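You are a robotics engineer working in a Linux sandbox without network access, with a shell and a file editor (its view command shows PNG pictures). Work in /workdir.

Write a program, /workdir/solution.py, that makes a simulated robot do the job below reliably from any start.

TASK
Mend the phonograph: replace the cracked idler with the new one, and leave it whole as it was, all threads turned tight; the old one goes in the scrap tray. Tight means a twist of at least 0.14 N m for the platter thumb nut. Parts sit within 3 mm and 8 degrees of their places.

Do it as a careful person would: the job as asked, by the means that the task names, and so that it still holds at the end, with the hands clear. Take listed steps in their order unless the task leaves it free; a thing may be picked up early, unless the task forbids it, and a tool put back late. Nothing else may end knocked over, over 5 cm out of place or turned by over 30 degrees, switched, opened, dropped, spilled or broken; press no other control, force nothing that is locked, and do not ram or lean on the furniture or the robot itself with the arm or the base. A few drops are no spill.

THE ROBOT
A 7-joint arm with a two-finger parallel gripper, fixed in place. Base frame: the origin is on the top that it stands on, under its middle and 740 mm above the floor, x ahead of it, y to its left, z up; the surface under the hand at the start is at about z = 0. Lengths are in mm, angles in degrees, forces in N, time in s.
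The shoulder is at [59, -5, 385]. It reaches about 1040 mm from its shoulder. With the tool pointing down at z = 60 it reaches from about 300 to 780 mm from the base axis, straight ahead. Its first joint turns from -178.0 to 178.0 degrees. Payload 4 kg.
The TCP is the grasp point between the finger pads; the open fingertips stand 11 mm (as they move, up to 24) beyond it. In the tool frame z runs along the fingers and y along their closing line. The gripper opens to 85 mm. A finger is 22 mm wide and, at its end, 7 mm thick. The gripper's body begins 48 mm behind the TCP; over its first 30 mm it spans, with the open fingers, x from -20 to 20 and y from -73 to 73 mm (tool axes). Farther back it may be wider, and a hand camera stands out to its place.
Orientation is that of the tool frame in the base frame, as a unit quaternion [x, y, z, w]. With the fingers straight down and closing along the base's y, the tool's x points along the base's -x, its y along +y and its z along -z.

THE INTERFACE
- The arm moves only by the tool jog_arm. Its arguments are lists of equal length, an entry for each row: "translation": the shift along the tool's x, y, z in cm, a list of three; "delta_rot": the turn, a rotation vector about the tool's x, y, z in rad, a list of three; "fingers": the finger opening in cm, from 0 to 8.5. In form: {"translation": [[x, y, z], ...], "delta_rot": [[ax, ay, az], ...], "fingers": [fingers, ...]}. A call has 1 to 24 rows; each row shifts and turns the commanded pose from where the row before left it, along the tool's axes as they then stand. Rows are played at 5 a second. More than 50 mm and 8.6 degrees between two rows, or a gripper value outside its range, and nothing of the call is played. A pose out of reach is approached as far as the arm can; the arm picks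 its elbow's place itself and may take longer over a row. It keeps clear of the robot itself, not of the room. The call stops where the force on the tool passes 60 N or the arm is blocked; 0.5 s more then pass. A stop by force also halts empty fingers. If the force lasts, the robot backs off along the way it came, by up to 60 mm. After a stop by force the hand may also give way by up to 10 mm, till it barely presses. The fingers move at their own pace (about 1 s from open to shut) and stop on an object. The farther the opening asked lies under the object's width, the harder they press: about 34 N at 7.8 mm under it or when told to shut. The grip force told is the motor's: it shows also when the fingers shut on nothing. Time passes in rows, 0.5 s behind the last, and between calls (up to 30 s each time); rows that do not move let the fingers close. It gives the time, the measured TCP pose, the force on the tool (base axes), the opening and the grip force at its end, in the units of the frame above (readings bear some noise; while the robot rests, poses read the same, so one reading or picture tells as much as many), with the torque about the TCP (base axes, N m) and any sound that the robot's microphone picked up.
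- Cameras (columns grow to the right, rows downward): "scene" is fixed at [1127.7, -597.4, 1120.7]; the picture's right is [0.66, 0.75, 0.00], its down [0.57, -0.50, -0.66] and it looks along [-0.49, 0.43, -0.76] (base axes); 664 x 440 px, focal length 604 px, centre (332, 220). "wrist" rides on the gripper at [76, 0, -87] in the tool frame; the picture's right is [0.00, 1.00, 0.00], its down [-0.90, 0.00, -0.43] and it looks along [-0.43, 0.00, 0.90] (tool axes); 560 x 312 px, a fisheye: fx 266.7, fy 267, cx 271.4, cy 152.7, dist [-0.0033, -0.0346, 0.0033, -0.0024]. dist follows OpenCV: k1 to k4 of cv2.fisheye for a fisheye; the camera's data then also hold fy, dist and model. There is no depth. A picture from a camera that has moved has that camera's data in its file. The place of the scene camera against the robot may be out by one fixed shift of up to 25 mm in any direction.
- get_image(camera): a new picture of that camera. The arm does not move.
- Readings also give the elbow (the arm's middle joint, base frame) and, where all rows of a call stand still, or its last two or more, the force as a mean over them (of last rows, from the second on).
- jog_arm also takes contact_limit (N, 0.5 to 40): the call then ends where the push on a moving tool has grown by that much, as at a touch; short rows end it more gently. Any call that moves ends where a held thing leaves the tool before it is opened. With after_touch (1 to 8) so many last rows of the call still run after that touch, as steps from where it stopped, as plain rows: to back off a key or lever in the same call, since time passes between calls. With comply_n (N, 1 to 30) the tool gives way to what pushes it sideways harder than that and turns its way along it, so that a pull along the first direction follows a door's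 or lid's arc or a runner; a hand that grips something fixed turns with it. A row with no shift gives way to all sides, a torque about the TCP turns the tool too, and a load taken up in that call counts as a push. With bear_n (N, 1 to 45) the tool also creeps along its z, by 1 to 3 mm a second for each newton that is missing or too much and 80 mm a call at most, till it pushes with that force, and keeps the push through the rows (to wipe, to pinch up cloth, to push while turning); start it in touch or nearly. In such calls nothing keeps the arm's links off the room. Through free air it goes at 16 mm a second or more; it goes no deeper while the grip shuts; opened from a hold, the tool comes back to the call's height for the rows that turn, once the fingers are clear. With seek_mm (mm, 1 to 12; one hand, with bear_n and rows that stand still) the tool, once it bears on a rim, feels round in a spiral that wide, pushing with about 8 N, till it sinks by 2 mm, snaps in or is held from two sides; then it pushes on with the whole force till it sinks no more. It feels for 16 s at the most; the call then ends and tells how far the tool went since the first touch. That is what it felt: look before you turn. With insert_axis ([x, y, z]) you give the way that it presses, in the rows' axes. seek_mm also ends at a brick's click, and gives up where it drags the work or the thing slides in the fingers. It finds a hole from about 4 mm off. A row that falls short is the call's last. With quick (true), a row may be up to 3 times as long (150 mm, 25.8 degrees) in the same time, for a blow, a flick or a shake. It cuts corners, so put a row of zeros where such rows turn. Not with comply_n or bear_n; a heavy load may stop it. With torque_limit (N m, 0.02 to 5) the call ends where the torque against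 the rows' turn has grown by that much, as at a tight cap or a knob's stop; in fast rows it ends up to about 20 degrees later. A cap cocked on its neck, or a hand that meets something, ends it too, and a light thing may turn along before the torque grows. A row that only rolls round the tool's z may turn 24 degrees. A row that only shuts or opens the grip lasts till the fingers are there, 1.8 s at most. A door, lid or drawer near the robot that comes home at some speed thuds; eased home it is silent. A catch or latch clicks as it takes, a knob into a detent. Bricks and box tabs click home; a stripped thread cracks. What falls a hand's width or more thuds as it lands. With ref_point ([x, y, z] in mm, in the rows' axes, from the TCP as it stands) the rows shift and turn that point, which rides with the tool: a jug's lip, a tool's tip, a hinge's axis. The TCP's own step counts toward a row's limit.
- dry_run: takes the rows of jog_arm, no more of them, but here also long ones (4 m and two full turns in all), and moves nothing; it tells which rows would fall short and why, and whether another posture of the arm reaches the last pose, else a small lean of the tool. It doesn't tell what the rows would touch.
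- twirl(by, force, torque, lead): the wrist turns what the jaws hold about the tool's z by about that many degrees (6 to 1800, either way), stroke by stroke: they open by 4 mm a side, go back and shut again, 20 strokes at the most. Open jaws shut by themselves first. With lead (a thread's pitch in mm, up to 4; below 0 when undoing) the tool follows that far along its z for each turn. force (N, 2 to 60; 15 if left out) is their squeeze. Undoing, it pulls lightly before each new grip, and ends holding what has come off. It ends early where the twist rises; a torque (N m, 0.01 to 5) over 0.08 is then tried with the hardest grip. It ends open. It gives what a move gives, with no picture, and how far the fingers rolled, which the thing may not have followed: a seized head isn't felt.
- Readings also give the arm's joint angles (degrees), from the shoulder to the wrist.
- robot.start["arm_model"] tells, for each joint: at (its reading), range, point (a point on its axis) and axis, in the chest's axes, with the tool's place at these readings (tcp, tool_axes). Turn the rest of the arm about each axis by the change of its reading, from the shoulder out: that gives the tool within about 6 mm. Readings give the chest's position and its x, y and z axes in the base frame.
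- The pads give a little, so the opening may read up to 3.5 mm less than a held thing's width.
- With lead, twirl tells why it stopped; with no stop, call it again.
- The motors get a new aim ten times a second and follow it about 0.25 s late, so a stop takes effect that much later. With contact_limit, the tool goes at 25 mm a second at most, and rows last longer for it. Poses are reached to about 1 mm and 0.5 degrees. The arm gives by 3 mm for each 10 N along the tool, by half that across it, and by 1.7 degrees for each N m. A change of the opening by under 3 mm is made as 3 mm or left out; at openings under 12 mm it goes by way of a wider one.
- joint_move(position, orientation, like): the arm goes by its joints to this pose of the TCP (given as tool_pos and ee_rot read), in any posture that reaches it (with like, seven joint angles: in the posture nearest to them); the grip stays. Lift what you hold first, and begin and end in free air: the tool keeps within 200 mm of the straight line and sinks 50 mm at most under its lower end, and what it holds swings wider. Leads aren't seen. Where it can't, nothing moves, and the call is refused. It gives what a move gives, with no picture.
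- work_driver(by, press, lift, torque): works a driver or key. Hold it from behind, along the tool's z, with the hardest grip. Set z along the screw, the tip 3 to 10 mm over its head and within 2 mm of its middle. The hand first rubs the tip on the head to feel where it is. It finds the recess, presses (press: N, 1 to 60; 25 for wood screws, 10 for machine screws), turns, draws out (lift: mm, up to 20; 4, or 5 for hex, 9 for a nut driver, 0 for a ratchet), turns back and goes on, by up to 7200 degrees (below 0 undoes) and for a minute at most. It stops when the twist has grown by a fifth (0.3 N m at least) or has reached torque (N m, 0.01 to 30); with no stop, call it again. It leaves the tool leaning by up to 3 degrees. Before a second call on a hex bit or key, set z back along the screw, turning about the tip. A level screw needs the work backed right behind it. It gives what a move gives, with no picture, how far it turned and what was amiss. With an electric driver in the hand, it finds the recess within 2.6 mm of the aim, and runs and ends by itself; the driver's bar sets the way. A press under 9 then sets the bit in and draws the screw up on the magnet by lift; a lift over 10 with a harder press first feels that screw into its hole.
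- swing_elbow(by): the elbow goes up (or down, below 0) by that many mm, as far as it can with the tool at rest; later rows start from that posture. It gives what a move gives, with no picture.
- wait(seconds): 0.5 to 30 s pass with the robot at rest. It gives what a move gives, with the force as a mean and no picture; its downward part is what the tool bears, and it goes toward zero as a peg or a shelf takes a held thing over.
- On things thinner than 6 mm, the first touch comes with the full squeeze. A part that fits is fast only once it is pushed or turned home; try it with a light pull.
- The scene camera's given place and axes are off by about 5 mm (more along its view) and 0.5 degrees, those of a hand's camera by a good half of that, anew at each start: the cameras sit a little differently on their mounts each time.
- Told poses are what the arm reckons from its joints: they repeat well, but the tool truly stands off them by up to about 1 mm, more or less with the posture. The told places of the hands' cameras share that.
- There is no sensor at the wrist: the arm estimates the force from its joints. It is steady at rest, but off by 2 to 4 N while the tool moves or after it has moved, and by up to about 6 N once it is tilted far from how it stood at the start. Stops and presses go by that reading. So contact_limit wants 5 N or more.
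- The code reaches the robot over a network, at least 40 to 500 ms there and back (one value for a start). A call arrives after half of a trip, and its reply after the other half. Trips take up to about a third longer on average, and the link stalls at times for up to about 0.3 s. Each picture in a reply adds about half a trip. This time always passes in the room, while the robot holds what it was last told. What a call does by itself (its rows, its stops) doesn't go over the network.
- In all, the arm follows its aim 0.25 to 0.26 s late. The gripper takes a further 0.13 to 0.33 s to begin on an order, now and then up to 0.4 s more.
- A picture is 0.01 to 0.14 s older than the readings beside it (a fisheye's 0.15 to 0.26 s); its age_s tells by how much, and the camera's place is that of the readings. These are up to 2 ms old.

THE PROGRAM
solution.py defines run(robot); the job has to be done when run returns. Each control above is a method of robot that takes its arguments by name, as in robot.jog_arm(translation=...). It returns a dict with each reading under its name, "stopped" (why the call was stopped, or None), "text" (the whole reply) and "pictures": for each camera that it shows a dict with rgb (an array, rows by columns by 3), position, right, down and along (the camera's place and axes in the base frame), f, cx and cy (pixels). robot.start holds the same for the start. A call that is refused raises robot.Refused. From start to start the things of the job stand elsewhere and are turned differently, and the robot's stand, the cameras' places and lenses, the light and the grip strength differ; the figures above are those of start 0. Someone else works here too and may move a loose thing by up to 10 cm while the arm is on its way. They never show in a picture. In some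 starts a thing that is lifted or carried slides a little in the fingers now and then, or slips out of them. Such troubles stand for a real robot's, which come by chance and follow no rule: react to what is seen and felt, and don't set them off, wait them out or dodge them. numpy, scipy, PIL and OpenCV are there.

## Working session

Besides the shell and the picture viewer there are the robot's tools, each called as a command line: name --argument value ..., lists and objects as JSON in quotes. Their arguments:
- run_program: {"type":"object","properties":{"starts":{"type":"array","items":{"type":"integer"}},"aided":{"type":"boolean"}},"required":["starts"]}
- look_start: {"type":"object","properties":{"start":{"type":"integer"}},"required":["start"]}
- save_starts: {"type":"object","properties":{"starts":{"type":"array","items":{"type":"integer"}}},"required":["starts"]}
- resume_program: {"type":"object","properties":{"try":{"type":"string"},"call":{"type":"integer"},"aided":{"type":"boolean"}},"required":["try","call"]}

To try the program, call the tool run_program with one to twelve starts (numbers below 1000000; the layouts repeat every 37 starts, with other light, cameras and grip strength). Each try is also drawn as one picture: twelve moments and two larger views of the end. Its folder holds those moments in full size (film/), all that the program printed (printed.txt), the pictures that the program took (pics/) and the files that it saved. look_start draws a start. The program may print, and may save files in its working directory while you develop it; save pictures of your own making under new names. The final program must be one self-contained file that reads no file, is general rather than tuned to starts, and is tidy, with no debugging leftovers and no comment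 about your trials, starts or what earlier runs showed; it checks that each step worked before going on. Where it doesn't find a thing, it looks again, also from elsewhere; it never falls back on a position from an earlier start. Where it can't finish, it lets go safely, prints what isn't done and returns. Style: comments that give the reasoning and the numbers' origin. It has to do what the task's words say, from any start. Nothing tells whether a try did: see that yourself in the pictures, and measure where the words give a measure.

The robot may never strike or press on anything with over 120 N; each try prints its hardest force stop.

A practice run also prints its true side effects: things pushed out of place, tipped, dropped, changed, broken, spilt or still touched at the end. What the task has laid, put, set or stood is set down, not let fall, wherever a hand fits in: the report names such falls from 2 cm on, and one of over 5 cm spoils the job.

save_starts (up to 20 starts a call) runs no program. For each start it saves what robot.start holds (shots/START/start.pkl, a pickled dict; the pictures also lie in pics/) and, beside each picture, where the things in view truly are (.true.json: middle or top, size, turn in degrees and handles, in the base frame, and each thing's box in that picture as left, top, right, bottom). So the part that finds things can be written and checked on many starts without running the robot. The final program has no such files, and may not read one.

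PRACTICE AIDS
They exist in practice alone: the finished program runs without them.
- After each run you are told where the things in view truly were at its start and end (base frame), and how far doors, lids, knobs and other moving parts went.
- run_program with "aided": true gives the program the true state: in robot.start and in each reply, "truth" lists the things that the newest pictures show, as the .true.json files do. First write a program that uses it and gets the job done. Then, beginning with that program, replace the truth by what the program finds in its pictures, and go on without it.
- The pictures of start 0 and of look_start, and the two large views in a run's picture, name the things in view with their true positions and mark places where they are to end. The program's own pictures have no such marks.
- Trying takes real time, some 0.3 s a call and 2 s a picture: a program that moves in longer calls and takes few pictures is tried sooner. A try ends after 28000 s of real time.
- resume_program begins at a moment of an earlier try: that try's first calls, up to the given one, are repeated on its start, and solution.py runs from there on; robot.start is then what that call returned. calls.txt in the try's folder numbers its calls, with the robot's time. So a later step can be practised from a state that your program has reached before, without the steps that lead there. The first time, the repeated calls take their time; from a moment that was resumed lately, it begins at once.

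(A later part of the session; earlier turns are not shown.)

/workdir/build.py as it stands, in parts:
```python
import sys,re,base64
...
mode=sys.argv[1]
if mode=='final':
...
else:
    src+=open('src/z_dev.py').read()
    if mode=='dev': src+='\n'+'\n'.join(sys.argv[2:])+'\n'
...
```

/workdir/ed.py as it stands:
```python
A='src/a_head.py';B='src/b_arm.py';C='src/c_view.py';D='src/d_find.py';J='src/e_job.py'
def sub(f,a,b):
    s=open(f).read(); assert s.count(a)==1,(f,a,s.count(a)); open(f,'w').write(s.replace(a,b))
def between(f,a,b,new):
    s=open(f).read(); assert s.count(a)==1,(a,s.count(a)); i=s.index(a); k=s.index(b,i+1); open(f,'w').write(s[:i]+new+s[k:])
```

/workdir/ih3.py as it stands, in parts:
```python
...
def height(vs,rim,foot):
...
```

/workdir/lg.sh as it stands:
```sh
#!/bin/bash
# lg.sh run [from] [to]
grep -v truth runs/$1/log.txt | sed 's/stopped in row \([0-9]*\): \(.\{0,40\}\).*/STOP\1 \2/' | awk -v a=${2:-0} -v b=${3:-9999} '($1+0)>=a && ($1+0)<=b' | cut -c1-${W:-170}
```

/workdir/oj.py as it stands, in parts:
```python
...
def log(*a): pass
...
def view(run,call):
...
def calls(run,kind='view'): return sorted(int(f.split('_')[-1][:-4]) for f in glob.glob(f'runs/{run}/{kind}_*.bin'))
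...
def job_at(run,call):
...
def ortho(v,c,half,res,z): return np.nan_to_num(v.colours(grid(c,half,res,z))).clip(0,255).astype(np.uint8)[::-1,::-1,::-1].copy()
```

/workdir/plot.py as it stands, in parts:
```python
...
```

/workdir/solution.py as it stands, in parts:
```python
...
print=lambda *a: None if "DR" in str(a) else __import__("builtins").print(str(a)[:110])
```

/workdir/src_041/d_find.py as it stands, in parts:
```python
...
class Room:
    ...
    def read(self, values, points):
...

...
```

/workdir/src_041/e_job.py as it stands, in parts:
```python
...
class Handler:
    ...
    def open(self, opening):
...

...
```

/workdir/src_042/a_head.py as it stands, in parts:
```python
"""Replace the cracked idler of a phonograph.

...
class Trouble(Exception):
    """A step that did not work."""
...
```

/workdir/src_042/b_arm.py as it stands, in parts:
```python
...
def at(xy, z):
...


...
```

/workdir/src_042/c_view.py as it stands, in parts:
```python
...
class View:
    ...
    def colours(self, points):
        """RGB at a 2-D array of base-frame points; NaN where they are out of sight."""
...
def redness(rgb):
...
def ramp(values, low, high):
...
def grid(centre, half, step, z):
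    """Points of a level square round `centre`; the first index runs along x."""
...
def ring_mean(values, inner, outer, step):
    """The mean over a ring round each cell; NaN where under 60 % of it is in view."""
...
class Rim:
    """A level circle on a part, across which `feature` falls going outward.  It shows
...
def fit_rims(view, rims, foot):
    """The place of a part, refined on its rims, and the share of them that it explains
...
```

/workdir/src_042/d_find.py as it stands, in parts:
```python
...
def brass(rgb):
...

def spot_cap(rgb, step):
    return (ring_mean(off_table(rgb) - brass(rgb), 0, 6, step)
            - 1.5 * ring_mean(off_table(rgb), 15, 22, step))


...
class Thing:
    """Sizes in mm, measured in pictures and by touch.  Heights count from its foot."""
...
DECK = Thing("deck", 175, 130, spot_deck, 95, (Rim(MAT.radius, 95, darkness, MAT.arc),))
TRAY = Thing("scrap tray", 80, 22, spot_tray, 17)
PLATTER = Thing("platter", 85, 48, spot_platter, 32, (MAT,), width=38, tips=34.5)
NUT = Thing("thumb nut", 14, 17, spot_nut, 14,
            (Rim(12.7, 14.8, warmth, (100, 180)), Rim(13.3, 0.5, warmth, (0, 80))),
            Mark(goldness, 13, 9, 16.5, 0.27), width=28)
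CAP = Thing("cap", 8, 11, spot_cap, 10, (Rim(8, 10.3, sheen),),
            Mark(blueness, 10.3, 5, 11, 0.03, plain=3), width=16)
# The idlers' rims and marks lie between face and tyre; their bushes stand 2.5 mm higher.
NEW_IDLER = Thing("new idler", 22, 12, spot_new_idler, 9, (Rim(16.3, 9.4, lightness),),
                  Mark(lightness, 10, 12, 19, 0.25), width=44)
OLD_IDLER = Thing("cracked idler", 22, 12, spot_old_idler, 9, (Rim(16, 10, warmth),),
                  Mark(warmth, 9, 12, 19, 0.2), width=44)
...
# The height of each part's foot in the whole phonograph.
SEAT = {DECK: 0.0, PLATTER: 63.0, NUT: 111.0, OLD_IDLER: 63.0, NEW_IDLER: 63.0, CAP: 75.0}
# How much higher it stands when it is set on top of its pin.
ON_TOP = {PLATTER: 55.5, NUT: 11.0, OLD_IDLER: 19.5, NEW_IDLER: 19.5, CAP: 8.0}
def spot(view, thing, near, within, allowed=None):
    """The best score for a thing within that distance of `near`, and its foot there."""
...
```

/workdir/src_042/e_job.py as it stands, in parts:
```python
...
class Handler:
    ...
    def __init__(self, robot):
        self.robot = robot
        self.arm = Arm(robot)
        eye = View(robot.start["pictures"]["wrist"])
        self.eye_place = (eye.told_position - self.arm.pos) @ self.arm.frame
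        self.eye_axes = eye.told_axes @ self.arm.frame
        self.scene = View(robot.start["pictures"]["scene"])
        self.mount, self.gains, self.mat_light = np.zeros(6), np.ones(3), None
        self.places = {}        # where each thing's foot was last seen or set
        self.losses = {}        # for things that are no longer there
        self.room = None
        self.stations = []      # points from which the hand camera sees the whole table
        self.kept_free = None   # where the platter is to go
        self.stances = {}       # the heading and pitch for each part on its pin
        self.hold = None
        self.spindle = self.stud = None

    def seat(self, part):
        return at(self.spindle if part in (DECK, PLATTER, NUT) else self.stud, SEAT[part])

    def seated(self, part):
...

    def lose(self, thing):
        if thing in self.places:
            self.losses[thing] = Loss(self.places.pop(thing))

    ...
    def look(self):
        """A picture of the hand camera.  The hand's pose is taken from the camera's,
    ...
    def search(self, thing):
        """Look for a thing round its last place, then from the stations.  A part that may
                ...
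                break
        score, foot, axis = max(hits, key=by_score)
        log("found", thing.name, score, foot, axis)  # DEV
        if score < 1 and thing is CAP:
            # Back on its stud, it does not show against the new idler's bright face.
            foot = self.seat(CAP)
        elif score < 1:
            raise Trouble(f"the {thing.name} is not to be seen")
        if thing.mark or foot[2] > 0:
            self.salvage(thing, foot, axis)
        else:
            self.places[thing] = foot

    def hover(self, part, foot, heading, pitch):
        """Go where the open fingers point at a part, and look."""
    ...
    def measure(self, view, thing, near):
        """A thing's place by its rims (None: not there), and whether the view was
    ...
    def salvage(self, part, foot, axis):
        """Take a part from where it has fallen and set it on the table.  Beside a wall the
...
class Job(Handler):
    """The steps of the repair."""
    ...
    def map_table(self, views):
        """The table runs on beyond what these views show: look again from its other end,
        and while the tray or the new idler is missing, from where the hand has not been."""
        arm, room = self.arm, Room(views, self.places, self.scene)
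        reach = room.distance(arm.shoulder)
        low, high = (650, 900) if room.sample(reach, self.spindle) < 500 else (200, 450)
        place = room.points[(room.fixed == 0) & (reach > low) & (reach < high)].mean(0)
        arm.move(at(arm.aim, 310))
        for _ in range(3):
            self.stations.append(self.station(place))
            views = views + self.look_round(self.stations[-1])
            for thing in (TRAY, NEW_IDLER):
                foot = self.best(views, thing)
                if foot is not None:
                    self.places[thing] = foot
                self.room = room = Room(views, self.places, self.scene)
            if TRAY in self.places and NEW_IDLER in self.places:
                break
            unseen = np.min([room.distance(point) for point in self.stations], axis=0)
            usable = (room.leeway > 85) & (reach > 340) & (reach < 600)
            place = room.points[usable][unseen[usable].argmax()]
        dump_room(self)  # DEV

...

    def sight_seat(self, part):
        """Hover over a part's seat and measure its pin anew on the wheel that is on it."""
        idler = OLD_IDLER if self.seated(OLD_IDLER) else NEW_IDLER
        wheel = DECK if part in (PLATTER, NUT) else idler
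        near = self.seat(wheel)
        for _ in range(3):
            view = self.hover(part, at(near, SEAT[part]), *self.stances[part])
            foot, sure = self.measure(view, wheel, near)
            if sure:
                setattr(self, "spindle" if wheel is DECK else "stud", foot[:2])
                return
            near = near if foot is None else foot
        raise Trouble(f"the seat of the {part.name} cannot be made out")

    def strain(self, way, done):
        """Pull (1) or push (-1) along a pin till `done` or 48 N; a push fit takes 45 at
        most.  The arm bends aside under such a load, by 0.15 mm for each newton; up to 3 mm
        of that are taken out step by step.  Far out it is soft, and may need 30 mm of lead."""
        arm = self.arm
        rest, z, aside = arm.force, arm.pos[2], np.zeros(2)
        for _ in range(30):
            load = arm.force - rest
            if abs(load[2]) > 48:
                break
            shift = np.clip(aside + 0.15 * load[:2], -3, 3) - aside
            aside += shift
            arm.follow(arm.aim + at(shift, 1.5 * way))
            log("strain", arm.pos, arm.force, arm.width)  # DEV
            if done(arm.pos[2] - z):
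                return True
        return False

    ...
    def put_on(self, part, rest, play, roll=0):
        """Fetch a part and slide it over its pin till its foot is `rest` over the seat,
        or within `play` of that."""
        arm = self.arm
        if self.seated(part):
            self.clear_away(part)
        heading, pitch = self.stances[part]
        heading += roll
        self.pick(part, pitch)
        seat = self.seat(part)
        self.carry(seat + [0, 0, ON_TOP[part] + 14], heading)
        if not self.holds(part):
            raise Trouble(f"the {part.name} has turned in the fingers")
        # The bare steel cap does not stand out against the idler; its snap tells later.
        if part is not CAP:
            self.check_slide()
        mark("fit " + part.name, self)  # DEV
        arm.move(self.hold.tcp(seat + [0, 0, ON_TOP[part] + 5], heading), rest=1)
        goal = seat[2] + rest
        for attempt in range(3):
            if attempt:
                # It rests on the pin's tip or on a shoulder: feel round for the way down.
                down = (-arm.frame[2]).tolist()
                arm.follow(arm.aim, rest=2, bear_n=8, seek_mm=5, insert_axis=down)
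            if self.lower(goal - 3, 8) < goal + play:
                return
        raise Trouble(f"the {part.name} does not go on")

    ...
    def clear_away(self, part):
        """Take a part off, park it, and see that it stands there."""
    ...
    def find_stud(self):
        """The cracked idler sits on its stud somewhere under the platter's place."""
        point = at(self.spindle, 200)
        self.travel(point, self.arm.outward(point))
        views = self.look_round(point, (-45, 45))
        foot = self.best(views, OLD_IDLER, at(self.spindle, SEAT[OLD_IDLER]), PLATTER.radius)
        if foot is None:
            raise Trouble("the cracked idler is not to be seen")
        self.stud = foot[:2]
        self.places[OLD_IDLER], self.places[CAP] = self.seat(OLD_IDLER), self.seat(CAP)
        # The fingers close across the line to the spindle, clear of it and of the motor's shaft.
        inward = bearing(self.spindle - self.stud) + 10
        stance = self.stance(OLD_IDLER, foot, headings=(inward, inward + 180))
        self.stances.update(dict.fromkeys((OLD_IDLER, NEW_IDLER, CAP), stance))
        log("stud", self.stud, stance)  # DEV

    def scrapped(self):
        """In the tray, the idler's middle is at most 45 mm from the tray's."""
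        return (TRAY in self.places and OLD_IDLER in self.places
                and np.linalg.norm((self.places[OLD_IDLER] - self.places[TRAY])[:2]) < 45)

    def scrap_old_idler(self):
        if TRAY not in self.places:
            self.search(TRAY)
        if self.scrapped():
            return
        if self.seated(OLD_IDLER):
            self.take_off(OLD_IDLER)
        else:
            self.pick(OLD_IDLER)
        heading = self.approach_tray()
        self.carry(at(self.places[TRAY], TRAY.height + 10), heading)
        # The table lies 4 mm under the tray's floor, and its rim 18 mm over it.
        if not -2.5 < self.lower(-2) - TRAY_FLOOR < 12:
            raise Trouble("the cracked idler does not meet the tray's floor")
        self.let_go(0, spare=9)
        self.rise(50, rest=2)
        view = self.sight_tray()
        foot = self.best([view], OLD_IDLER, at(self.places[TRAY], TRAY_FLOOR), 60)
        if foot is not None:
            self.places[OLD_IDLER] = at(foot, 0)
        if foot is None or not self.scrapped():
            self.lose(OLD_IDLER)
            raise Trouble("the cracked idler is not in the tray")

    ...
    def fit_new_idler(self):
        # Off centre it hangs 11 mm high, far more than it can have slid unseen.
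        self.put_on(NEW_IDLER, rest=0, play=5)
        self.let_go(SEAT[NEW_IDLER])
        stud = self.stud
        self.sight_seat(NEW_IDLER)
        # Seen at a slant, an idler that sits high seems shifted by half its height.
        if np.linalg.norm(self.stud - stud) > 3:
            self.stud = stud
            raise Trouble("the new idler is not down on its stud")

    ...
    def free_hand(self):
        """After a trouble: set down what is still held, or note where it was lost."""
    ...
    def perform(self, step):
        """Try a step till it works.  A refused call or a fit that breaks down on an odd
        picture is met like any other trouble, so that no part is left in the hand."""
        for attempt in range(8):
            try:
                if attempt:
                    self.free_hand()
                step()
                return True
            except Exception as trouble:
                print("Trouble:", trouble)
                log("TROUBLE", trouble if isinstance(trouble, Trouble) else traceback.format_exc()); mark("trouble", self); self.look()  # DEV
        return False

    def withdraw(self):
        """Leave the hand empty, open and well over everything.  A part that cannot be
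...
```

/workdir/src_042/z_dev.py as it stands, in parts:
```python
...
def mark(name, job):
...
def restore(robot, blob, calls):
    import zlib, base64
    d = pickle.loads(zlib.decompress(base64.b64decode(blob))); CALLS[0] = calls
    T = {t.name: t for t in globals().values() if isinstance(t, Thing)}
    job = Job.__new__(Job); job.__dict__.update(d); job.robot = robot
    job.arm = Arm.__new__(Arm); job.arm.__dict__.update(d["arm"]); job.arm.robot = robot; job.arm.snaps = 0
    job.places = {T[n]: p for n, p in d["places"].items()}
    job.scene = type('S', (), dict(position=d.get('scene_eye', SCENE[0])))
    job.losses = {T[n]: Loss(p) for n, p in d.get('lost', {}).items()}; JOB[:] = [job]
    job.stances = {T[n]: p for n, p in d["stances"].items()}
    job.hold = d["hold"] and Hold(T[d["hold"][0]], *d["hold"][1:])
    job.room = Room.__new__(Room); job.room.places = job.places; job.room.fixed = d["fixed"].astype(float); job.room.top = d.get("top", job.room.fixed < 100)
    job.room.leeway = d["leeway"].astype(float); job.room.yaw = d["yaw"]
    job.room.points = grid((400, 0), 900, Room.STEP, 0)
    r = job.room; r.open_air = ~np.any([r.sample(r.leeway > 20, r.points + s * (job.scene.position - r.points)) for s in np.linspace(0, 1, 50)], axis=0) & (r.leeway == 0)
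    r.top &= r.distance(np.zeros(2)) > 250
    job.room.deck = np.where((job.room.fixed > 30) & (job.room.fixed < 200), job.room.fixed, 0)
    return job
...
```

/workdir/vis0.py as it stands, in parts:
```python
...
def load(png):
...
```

```bash
cd /workdir && cat > bd1.py <<'EOF'
exec(open('oj.py').read())
ims=[]
for run in ['043_start34','043_start6','043_start1','043_start4','043_start12','043_start21','043_start26','043_start30','043_start3','043_start13','043_start14','043_start9']:
    best=None
    for c in calls(run):
        d=pickle.load(open(f'runs/{run}/view_{c}.bin','rb')); p=d['places']
        if 'deck' not in p: continue
        if any(p.get(n,[0,0,0])[2]>30 for n in ('platter','cracked idler','new idler')) or 'platter' not in p or c<130: continue
        dist=np.linalg.norm(d['hand'][0]-at(p['deck'],170))
        if d['hold'] is None and (best is None or dist<best[0]): best=(dist,c)
    if best and best[0]<170:
        v=view(run,best[1]); o=ortho(v,v.d['places']['deck'],80,.5,60); cv2.putText(o,f'{run[9:]} {best[1]} {best[0]:.0f}',(3,14),0,.5,(0,0,255)); ims.append(o)
while len(ims)%4: ims.append(ims[0]*0)
cv2.imwrite('bd1.png',np.vstack([np.hstack(ims[i:i+4]) for i in range(0,len(ims),4)]))
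EOF
python bd1.py
```

```text
(no output)
```

View /workdir/bd1.png

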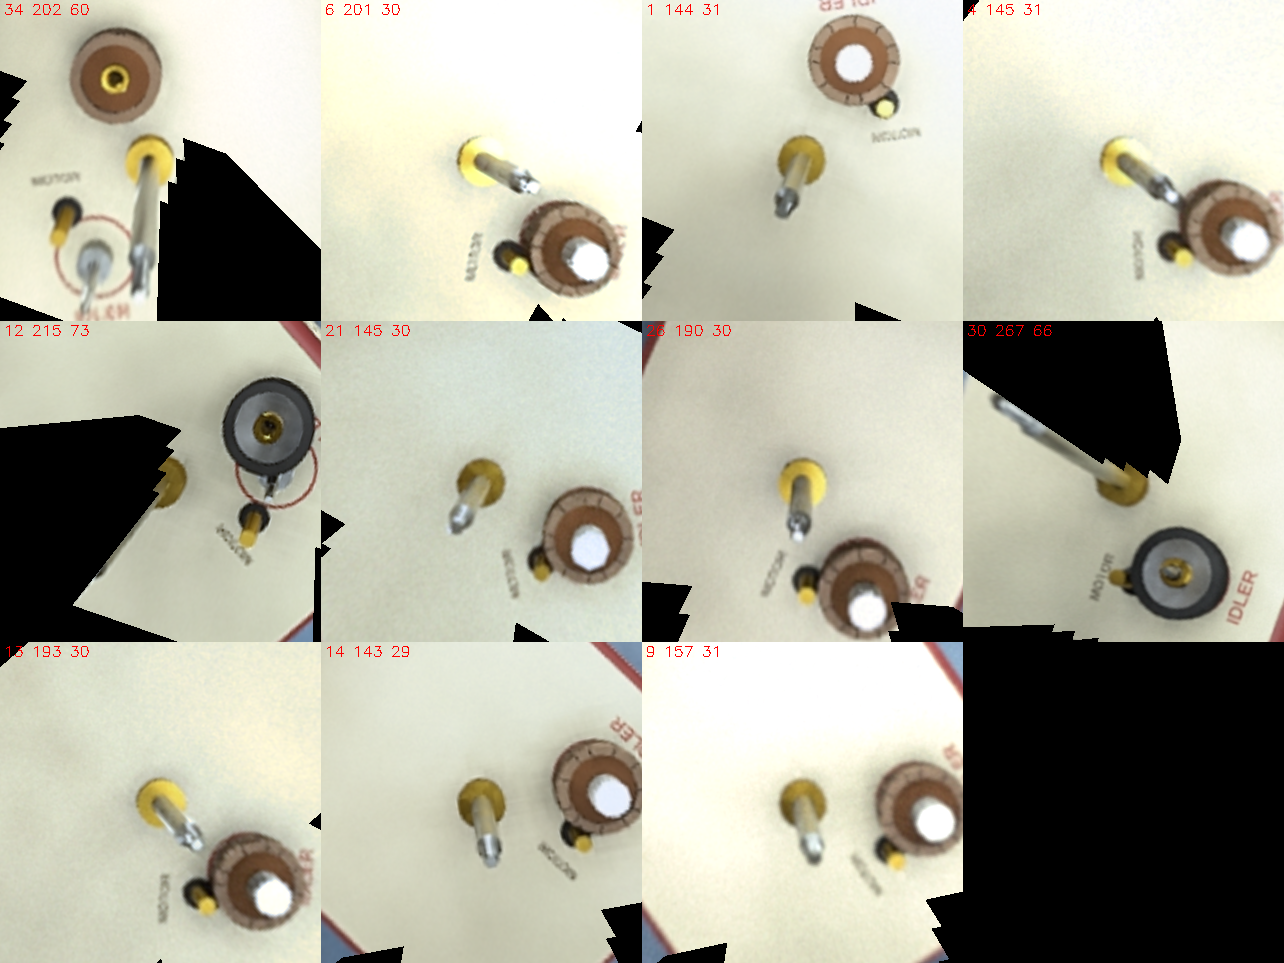

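```bash
cd /workdir && cat > bd2.py <<'EOF'
exec(open('oj.py').read())
def spot_ring(rgb, step):
    red = ramp(redness(rgb), 0.1, 0.25)
    return 2.5 * ring_mean(red, 18.5, 21.5, step) - 2.5 * ring_mean(red, 12, 16, step)
def spot_collar(rgb, step):
    return ring_mean(brass(rgb), 6, 10, step) - 1.5 * ring_mean(brass(rgb), 15, 20, step)
res={}
for r in sorted(glob.glob('runs/04[0-3]_start*')):
    run=r[5:]; L=open(r+'/log.txt').read()
    m=re.search(r'(\d+) stud ',L)
    if not m: continue
    c=int(m[1]); job=job_at(run,c+1)
    # collar: the hover views over the idler, and the views from 200 mm
    for k in [x for x in calls(run) if c-3<=x<=c]:
        v=view(run,k)
        for rad in (11,11.5,12):
          for fn in (goldness,warmth):
            f,sh=fit_rims(v,(Rim(rad,5,fn),),at(job.spindle,58)+[1.5,-1,0]); res.setdefault(('collar',rad,fn.__name__),[]).append((np.linalg.norm(f[:2]-job.spindle),sh))
        s,f=spot(v,Thing('c',12,5,spot_collar,5),at(job.spindle,58)+[5,9,0],110); res.setdefault('spot collar',[]).append((np.linalg.norm(f[:2]-job.spindle),s))
    for k in calls(run):
        if k<c+10: continue
        d=pickle.load(open(f'{r}/view_{k}.bin','rb')); p=d['places']
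        if d['hold'] or any(p.get(n,[0,0,0])[2]>30 for n in ('platter','cracked idler','new idler')) or 'platter' not in p: continue
        if np.linalg.norm(d['hand'][0]-at(job.stud,150))>150: continue
        v=view(run,k); stud=job_at(run,k).stud
        if not np.isfinite(v.colours(grid(stud,24,6,58))).all(): continue
        for rad in (20,20.5,21,21.5):
            f,sh=fit_rims(v,(Rim(rad,0,redness),),at(stud,58)+[1.5,-1,0]); res.setdefault(('ring',rad),[]).append((np.linalg.norm(f[:2]-stud),sh))
        s,f=spot(v,Thing('c',20,0,spot_ring,0),at(stud,58)+[5,9,0],110); res.setdefault('spot ring',[]).append((np.linalg.norm(f[:2]-stud),s))
for k,v in res.items():
    v=np.array(v); print(k,len(v),'err',np.percentile(v[:,0],[50,80,95,100]).round(1),'share',np.percentile(v[:,1],[0,5,20,50]).round(2))
EOF
timeout 570 python bd2.py
```

```text
('collar', 11, 'goldness') 90 err [0.6 0.9 1.3 1.6] share [0.43 0.59 0.69 0.73]
('collar', 11, 'warmth') 90 err [0.6 0.9 1.3 3.4] share [0.38 0.58 0.67 0.72]
('collar', 11.5, 'goldness') 90 err [0.6 0.9 1.3 1.5] share [0.46 0.62 0.68 0.71]
('collar', 11.5, 'warmth') 90 err [0.6 0.9 1.4 3. ] share [0.36 0.58 0.65 0.71]
('collar', 12, 'goldness') 90 err [0.6 0.9 1.3 1.4] share [0.46 0.62 0.7  0.73]
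('collar', 12, 'warmth') 90 err [0.6 0.9 1.3 1.8] share [0.34 0.6  0.68 0.72]
spot collar 90 err [1.6 2.5 3.2 3.9] share [0.41 0.72 0.85 0.89]
('ring', 20) 85 err [0.8 1.9 6.5 7.4] share [0.   0.   0.55 0.78]
('ring', 20.5) 85 err [0.9 1.9 6.5 7.4] share [0.   0.   0.55 0.8 ]
('ring', 21) 85 err [0.9 1.8 6.5 7.5] share [0.   0.   0.54 0.8 ]
('ring', 21.5) 85 err [0.9 1.8 6.5 7.5] share [0.   0.   0.53 0.8 ]
spot ring 85 err [ 61.8  66.4 103.9 111.9] share [0.35 0.55 0.68 0.78]
```

```bash
cd /workdir && python - <<'EOF'
exec(open('ed.py').read())
sub(D,'''def spot_cap(rgb, step):''','''def spot_collar(rgb, step):
    """The brass ring at the spindle's foot; the spindle hides a quarter of it."""
    return 1.2 * ring_mean(brass(rgb), 6, 10, step) - 1.5 * ring_mean(brass(rgb), 15, 20, step)


def spot_cap(rgb, step):''')
sub(D,'''TRAY = Thing(''','''COLLAR = Thing("collar", 11.5, 5, spot_collar, 5, (Rim(11.5, 5, goldness, (0, 130)),))
TRAY = Thing(''')
sub(D,'''SEAT = {DECK: 0.0, PLATTER: 63.0, NUT: 111.0, OLD_IDLER: 63.0, NEW_IDLER: 63.0, CAP: 75.0}
''','''SEAT = {DECK: 0.0, COLLAR: 58.0, PLATTER: 63.0, NUT: 111.0,
        OLD_IDLER: 63.0, NEW_IDLER: 63.0, CAP: 75.0}
ON_STUD = (OLD_IDLER, NEW_IDLER, CAP)
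''')
sub(J,'''        return at(self.spindle if part in (DECK, PLATTER, NUT) else self.stud, SEAT[part])
''','''        return at(self.stud if part in ON_STUD else self.spindle, SEAT[part])
''')
sub(J,'''        self.spindle = self.stud = None
''','''        self.spindle = self.stud = None
        self.troubled = False   # whether anything has gone wrong so far
''')
sub(J,'dict.fromkeys((OLD_IDLER, NEW_IDLER, CAP), stance)','dict.fromkeys(ON_STUD, stance)')
between(J,'''    def sight_seat(self, part):''','''    def strain(''','''    def sight_pin(self, part, thing):
        """Hover over a part's seat and measure a thing on its pin.  Returns how far that
        is from where it was thought to be, or None if it cannot be made out."""
        near = self.seat(thing)
        for _ in range(3):
            view = self.hover(part, at(near, SEAT[part]), *self.stances[part])
            foot, sure = self.measure(view, thing, near)
            if sure:
                return (foot - self.seat(thing))[:2]
            near = near if foot is None else foot
        return None

    def shift_pin(self, part, shift):
        """No measuring is 4 mm out: then the deck has been pushed, with both its pins."""
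        both = np.linalg.norm(shift) > 4 and self.stud is not None
        if both or part in ON_STUD:
            self.stud = self.stud + shift
        if both or part not in ON_STUD:
            self.spindle = self.spindle + shift

    def sight_seat(self, part):
        """Measure a part's pin anew by the wheel that is on it; returns the change in mm."""
        idler = OLD_IDLER if self.seated(OLD_IDLER) else NEW_IDLER
        shift = self.sight_pin(part, idler if part in ON_STUD else DECK)
        if shift is None:
            raise Trouble(f"the seat of the {part.name} cannot be made out")
        self.shift_pin(part, shift)
        return np.linalg.norm(shift)

    def check_deck(self):
        """A part that falls on the deck, or is fetched from it, may push it.  The collar of
        the bare spindle tells of that, but only to 1.5 mm, which the wheels better."""
        shift = self.sight_pin(PLATTER, COLLAR) if self.troubled else None
        if shift is not None and np.linalg.norm(shift) > 2:
            self.shift_pin(COLLAR, shift)

''')
sub(J,'''            self.clear_away(part)
        heading, pitch = self.stances[part]
''','''            self.clear_away(part)
        if part in (NEW_IDLER, PLATTER):
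            self.check_deck()
        heading, pitch = self.stances[part]
''')
sub(J,'''        stud = self.stud
        self.sight_seat(NEW_IDLER)
        # Seen at a slant, an idler that sits high seems shifted by half its height.
        if np.linalg.norm(self.stud - stud) > 3:
            self.stud = stud
            raise''','''        # Seen at a slant, an idler that sits high seems shifted by half its height.
        if self.sight_seat(NEW_IDLER) > 4:
            raise''')
sub(J,'''                print("Trouble:", trouble)
                log("TROUBLE"''','''                print("Trouble:", trouble)
                self.troubled = True
                log("TROUBLE"''')
# old idler in the tray
between(J,'''    def scrapped(self):''','''        if self.seated(OLD_IDLER):
            self.take_off''','''    def scrap_old_idler(self):
        for thing in (TRAY, OLD_IDLER):
            if thing not in self.places:
                self.search(thing)
        if self.in_tray(self.places[OLD_IDLER]):
            return
''')
sub(J,'''        if foot is not None:
            self.places[OLD_IDLER] = at(foot, 0)
        if foot is None or not self.scrapped():
            self.lose(OLD_IDLER)
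            raise Trouble("the cracked idler is not in the tray")
''','''        if foot is None or not self.in_tray(foot):
            self.lose(OLD_IDLER)
            raise Trouble("the cracked idler is not in the tray")
        self.places[OLD_IDLER] = at(foot, 0)
''')
sub(J,'''    def lose(self, thing):''','''    def in_tray(self, foot):
        """An idler's middle lies within 45 mm of the tray's if it is inside, else 72 mm off."""
        return TRAY in self.places and np.linalg.norm((foot - self.places[TRAY])[:2]) < 45

    def lose(self, thing):''')
sub(J,'''        if thing.mark or foot[2] > 0:
            self.salvage(thing, foot, axis)
        else:
            self.places[thing] = foot
''','''        # The cracked idler may stay in the tray, unless it leans on the wall and can be had.
        scrapped = (thing is OLD_IDLER and self.in_tray(foot)
                    and (axis[2] == 1 or len(self.losses[thing].stances) > 1))
        if (thing.mark or foot[2] > 0) and not scrapped:
            self.salvage(thing, foot, axis)
        else:
            self.places[thing] = foot
''')
sub('src/z_dev.py','job = Job.__new__(Job); job.__dict__','job = Job.__new__(Job); job.troubled = False; job.__dict__')
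EOF
awk 'length($0)>100 && !/# DEV$/{print FILENAME":"FNR": "$0}' src/[a-e]*.py; python build.py dev; cat exp.py; grep -n "==\|DROPPED" runs/043_start6/log.txt | sed -n 8,14p;  grep -n "==" runs/043_start34/log.txt | sed -n 7,11p
```

```text
def experiment(job):
    r=job.room; old=r.deck.copy(); r.deck = np.max([box[2] * (r.beyond(box, r.yaw) < 0) for box in r.BOXES], axis=0); r.fixed=np.where(old>0,r.deck,r.fixed)
    part=job.hold.part; job.arm.fingers=job.arm.width; job.arm.reply["grip_width"]=0
    try: job.free_hand()
    except Trouble as e: log("TROUBLE",e)
    job.perform(lambda: job.clear_away(part)); job.look()
98:217 == trouble t= 487.0
119:259 == scrap the cracked idler t= 577.8
126:268 == trouble t= 603.0
129:270 == trouble t= 604.6
147:308 DROPPED cracked idler [788.5, 73.1, 60.6]
149:308 == trouble t= 682.9
161:330 == trouble t= 727.4
72:148 == trouble t= 302.8
92:182 == trouble t= 362.9
114:224 == fit the new idler t= 441.5
121:233 == trouble t= 457.6
146:282 == fit new idler t= 555.1
```

```bash
cd /workdir && cat > exp.py <<'EOF'
def experiment(job):
    job.troubled=True
    for step in (job.fit_new_idler, job.fit_cap, job.fit_platter):
        mark(step.__name__, job); job.perform(step)
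    job.withdraw(); job.look()
EOF
python build.py resume 043_start34 224 exp.py
```

```text
(no output)
```

resume_program --try "043_start34" --call 224 --aided true

```text
start 34: the program ran to its end; ended at 630 s after 108 calls; force stops 1, the hardest at 60 N; side effects: none; picture: runs/044_start34/film.png
truly, at the start (base frame, mm): phonograph deck middle [260.0, -337.0, 61.0], turned -82.0 degrees; new idler middle [369.0, -644.0, 6.0], turned 40.0 degrees; phonograph platter middle [256.0, -307.0, 87.0], turned -82.0 degrees; platter thumb nut middle [256.0, -307.0, 120.0], turned -82.0 degrees; scrap tray top [480.0, -530.0, 4.0], turned -118.0 degrees
truly, at the end (base frame, mm): 
Trouble: the new idler is not down on its stud
```

```bash
cd /workdir && W=150 ./lg.sh 044_start34 | grep -v "strain\|stroke\|== trouble" | head -40; grep -h truth runs/043_start34/log.txt | tail -12 | cut -c1-200
```

```text
224 == fit_new_idler t= 441.5
227 measure collar [255.8, -303.06, 58.0] 0.92 last [256.52, -307.54, 58.0] tcp [255.4, -308.4, 175.4] [-75.4, 31.3, -23.8, 119.5, 22.2, 33.4, -51.3]
230 measure new idler [369.54, -644.19, 0.0] 1.0 last [373.53, -639.8, 0.0] tcp [373.2, -640.0, 77.9] [-69.0, 79.8, -25.5, 27.1, 25.8, 76.0, -6.7]
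232 grip new idler [369.2, -644.2, 24.0] 43.8 [0.6, 0.7, 2.7] 34.3
237 in hand 0.18 0 9
237 == fit new idler t= 468.8
239 lower new idler [203.26, -277.18, 82.2] [-0.3, -0.4, 0.5] 43.8 STOP5 the force on the tool changed by as much
240 STOPPED jog_arm STOP3 it sank and bears again, or is held from
241 lower new idler [205.03, -271.69, 62.8] [0.3, -0.5, 0.4] 43.8 STOP2 the force on the tool changed by as much
245 measure new idler [205.01, -272.48, 63.0] 1.0 last [204.42, -276.47, 63.0] tcp [204.5, -276.6, 141.7] [-58.0, 30.0, 6.2, 131.3, -9.8, 19.1, -125.9
245 TROUBLE the new idler is not down on its stud
251 measure new idler [205.18, -272.6, 63.0] 1.0 last [205.01, -272.48, 63.0] tcp [205.4, -271.7, 142.8] [-57.5, 29.6, 6.1, 132.0, -9.6, 18.8, -126.6]
253 grip new idler [205.5, -272.2, 87.8] 44.1 [0.5, -0.3, 0.3] 34.2
258 lower new idler [399.89, -360.51, -0.2] [-0.5, 0.4, 0.1] 44.1 STOP12 the force on the tool changed by as much
262 measure new idler [399.59, -361.0, 0.0] 1.0 last [399.89, -360.51, 0.0] tcp [399.8, -360.3, 78.5] [-69.5, 58.3, -38.5, 95.5, 49.1, 44.6, 6.0]
265 measure collar [255.91, -302.6, 58.0] 0.97 last [256.39, -299.07, 58.0] tcp [256.5, -299.5, 175.6] [-75.3, 31.0, -24.8, 120.5, 23.0, 33.2, -53.3]
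268 measure new idler [399.57, -361.0, 0.0] 1.0 last [399.59, -361.0, 0.0] tcp [400.1, -361.2, 79.2] [-69.8, 58.4, -38.8, 95.5, 49.6, 44.7, 5.4]
270 grip new idler [399.8, -360.7, 23.6] 43.8 [0.4, -0.5, 0.3] 33.7
275 in hand 0.11 0 9
275 == fit new idler t= 539.0
277 lower new idler [205.46, -272.66, 62.8] [0.1, 0.4, 5.2] 43.8 None
281 measure new idler [204.96, -272.85, 63.0] 1.0 last [205.18, -272.6, 63.0] tcp [204.7, -272.9, 142.2] [-56.2, 29.8, 7.9, 131.9, -12.0, 19.0, -123.9
281 == fit_cap t= 547.9
284 measure cap [84.98, -340.88, 0.0] 0.89 last [84.78, -341.18, 0.0] tcp [84.8, -340.6, 81.2] [-89.7, 42.0, -4.9, 126.7, 15.8, 11.9, -75.6]
286 grip cap [84.5, -340.8, 26.4] 16.1 [0.0, 0.7, 1.2] 34.2
289 == fit cap t= 563.6
291 lower cap [205.43, -272.49, 76.5] [-0.3, 0.1, 0.7] 16.1 STOP6 the force on the tool changed by as much
296 top [204.6, -273.1, 87.3] [0.1, 0.8, 1.5] STOP8 the force on the tool changed by as much
303 HEARD jog_arm heard: snap stops so far: 1, the hardest
306 top [204.5, -272.9, 86.3] [0.7, -0.2, 1.4] STOP9 the force on the tool changed by as much
308 == fit_platter t= 586.0
311 measure collar [256.01, -302.58, 58.0] 0.91 last [255.91, -302.6, 58.0] tcp [256.1, -302.8, 174.9] [-69.3, 29.7, -15.9, 120.5, 14.8, 31.5, -44.6]
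313 measure platter [399.37, -5.06, 0.0] 1.0 last [399.96, -4.9, 0.0] tcp [399.3, -3.7, 111.5] [-17.9, 39.6, -23.8, 126.5, 43.9, 22.1, -43.1]
315 grip platter [398.9, -5.4, 56.6] 37.4 [-0.4, 1.6, -1.6] 34.7
320 in hand 0.55 0 10
320 == fit platter t= 611.1
323 lower platter [255.8, -301.61, 62.8] [0.1, 2.1, -2.2] 37.4 STOP2 the force on the tool changed by as much
328 measure deck [255.87, -301.16, 0.0] 0.93 last [255.91, -302.6, 0.0] tcp [256.2, -303.4, 191.8] [-77.0, 29.3, -26.5, 119.0, 21.3, 36.4, -21.4]
378    truth [(['new', 'idler'], [206.0, -273.0, 69.0], 0), (['phonograph', 'platter'], [366.0, -68.0, 24.0], 0), (['thumb', 'nut'], [446.0, -376.0, 9.0], 0), (['scrap', 'tray'], [480.0, -531.0, 4.0],
381    truth [(['new', 'idler'], [206.0, -273.0, 69.0], 0), (['phonograph', 'platter'], [366.0, -69.0, 24.0], 0), (['thumb', 'nut'], [446.0, -376.0, 9.0], 0), (['scrap', 'tray'], [480.0, -531.0, 4.0],
385    truth []
392    truth []
400    truth [(['new', 'idler'], [206.0, -273.0, 69.0], 0), (['phonograph', 'platter'], [401.0, -6.0, 24.0], 0), (['idler', 'cap'], [206.0, -273.0, 81.0], 0), (['thumb', 'nut'], [446.0, -376.0, 9.0], 
403    truth [(['new', 'idler'], [206.0, -273.0, 69.0], 0), (['phonograph', 'platter'], [400.0, -7.0, 24.0], 0), (['idler', 'cap'], [206.0, -273.0, 81.0], 0), (['thumb', 'nut'], [446.0, -376.0, 9.0], 
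407    truth []
418    truth []
420    truth []
423    truth []
426    truth []
505    truth []
```

```bash
cd /workdir && cat > exp.py <<'EOF'
def experiment(job):
    job.troubled=True; job.free_hand()
    for step in (job.scrap_old_idler, job.fit_new_idler):
        mark(step.__name__, job); job.perform(step)
    job.withdraw(); job.look()
EOF
python build.py resume 043_start6 308 exp.py
```

```text
(no output)
```

resume_program --try "043_start6" --call 308 --aided true

```text
start 6: the program ran to its end; ended at 757 s after 38 calls; force stops 0; side effects: none; picture: runs/045_start6/film.png
truly, at the start (base frame, mm): phonograph deck middle [418.0, 84.0, 61.0], turned -11.0 degrees; new idler middle [658.0, 44.0, 6.0], turned -75.0 degrees; phonograph platter middle [388.0, 90.0, 87.0], turned -11.0 degrees; platter thumb nut middle [388.0, 90.0, 120.0], turned -11.0 degrees; scrap tray top [799.0, 75.0, 4.0], turned 32.0 degrees
truly, at the end (base frame, mm): phonograph deck middle [418.0, 85.0, 61.0], turned -11.0 degrees; new idler middle [346.0, 49.0, 69.0], turned 120.0 degrees; phonograph platter middle [665.0, 195.0, 24.0], turned 6.0 degrees; idler cap middle [681.0, -36.0, 6.0], turned -9.0 degrees; platter thumb nut middle [622.0, -76.0, 9.0], turned 24.0 degrees; cracked idler middle [770.0, 68.0, 10.0], turned 68.0 degrees; scrap tray top [800.0, 76.0, 4.0], turned 31.0 degrees; phonograph leaflet middle [439.0, 408.0, 133.0], turned 5.0 degrees
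```

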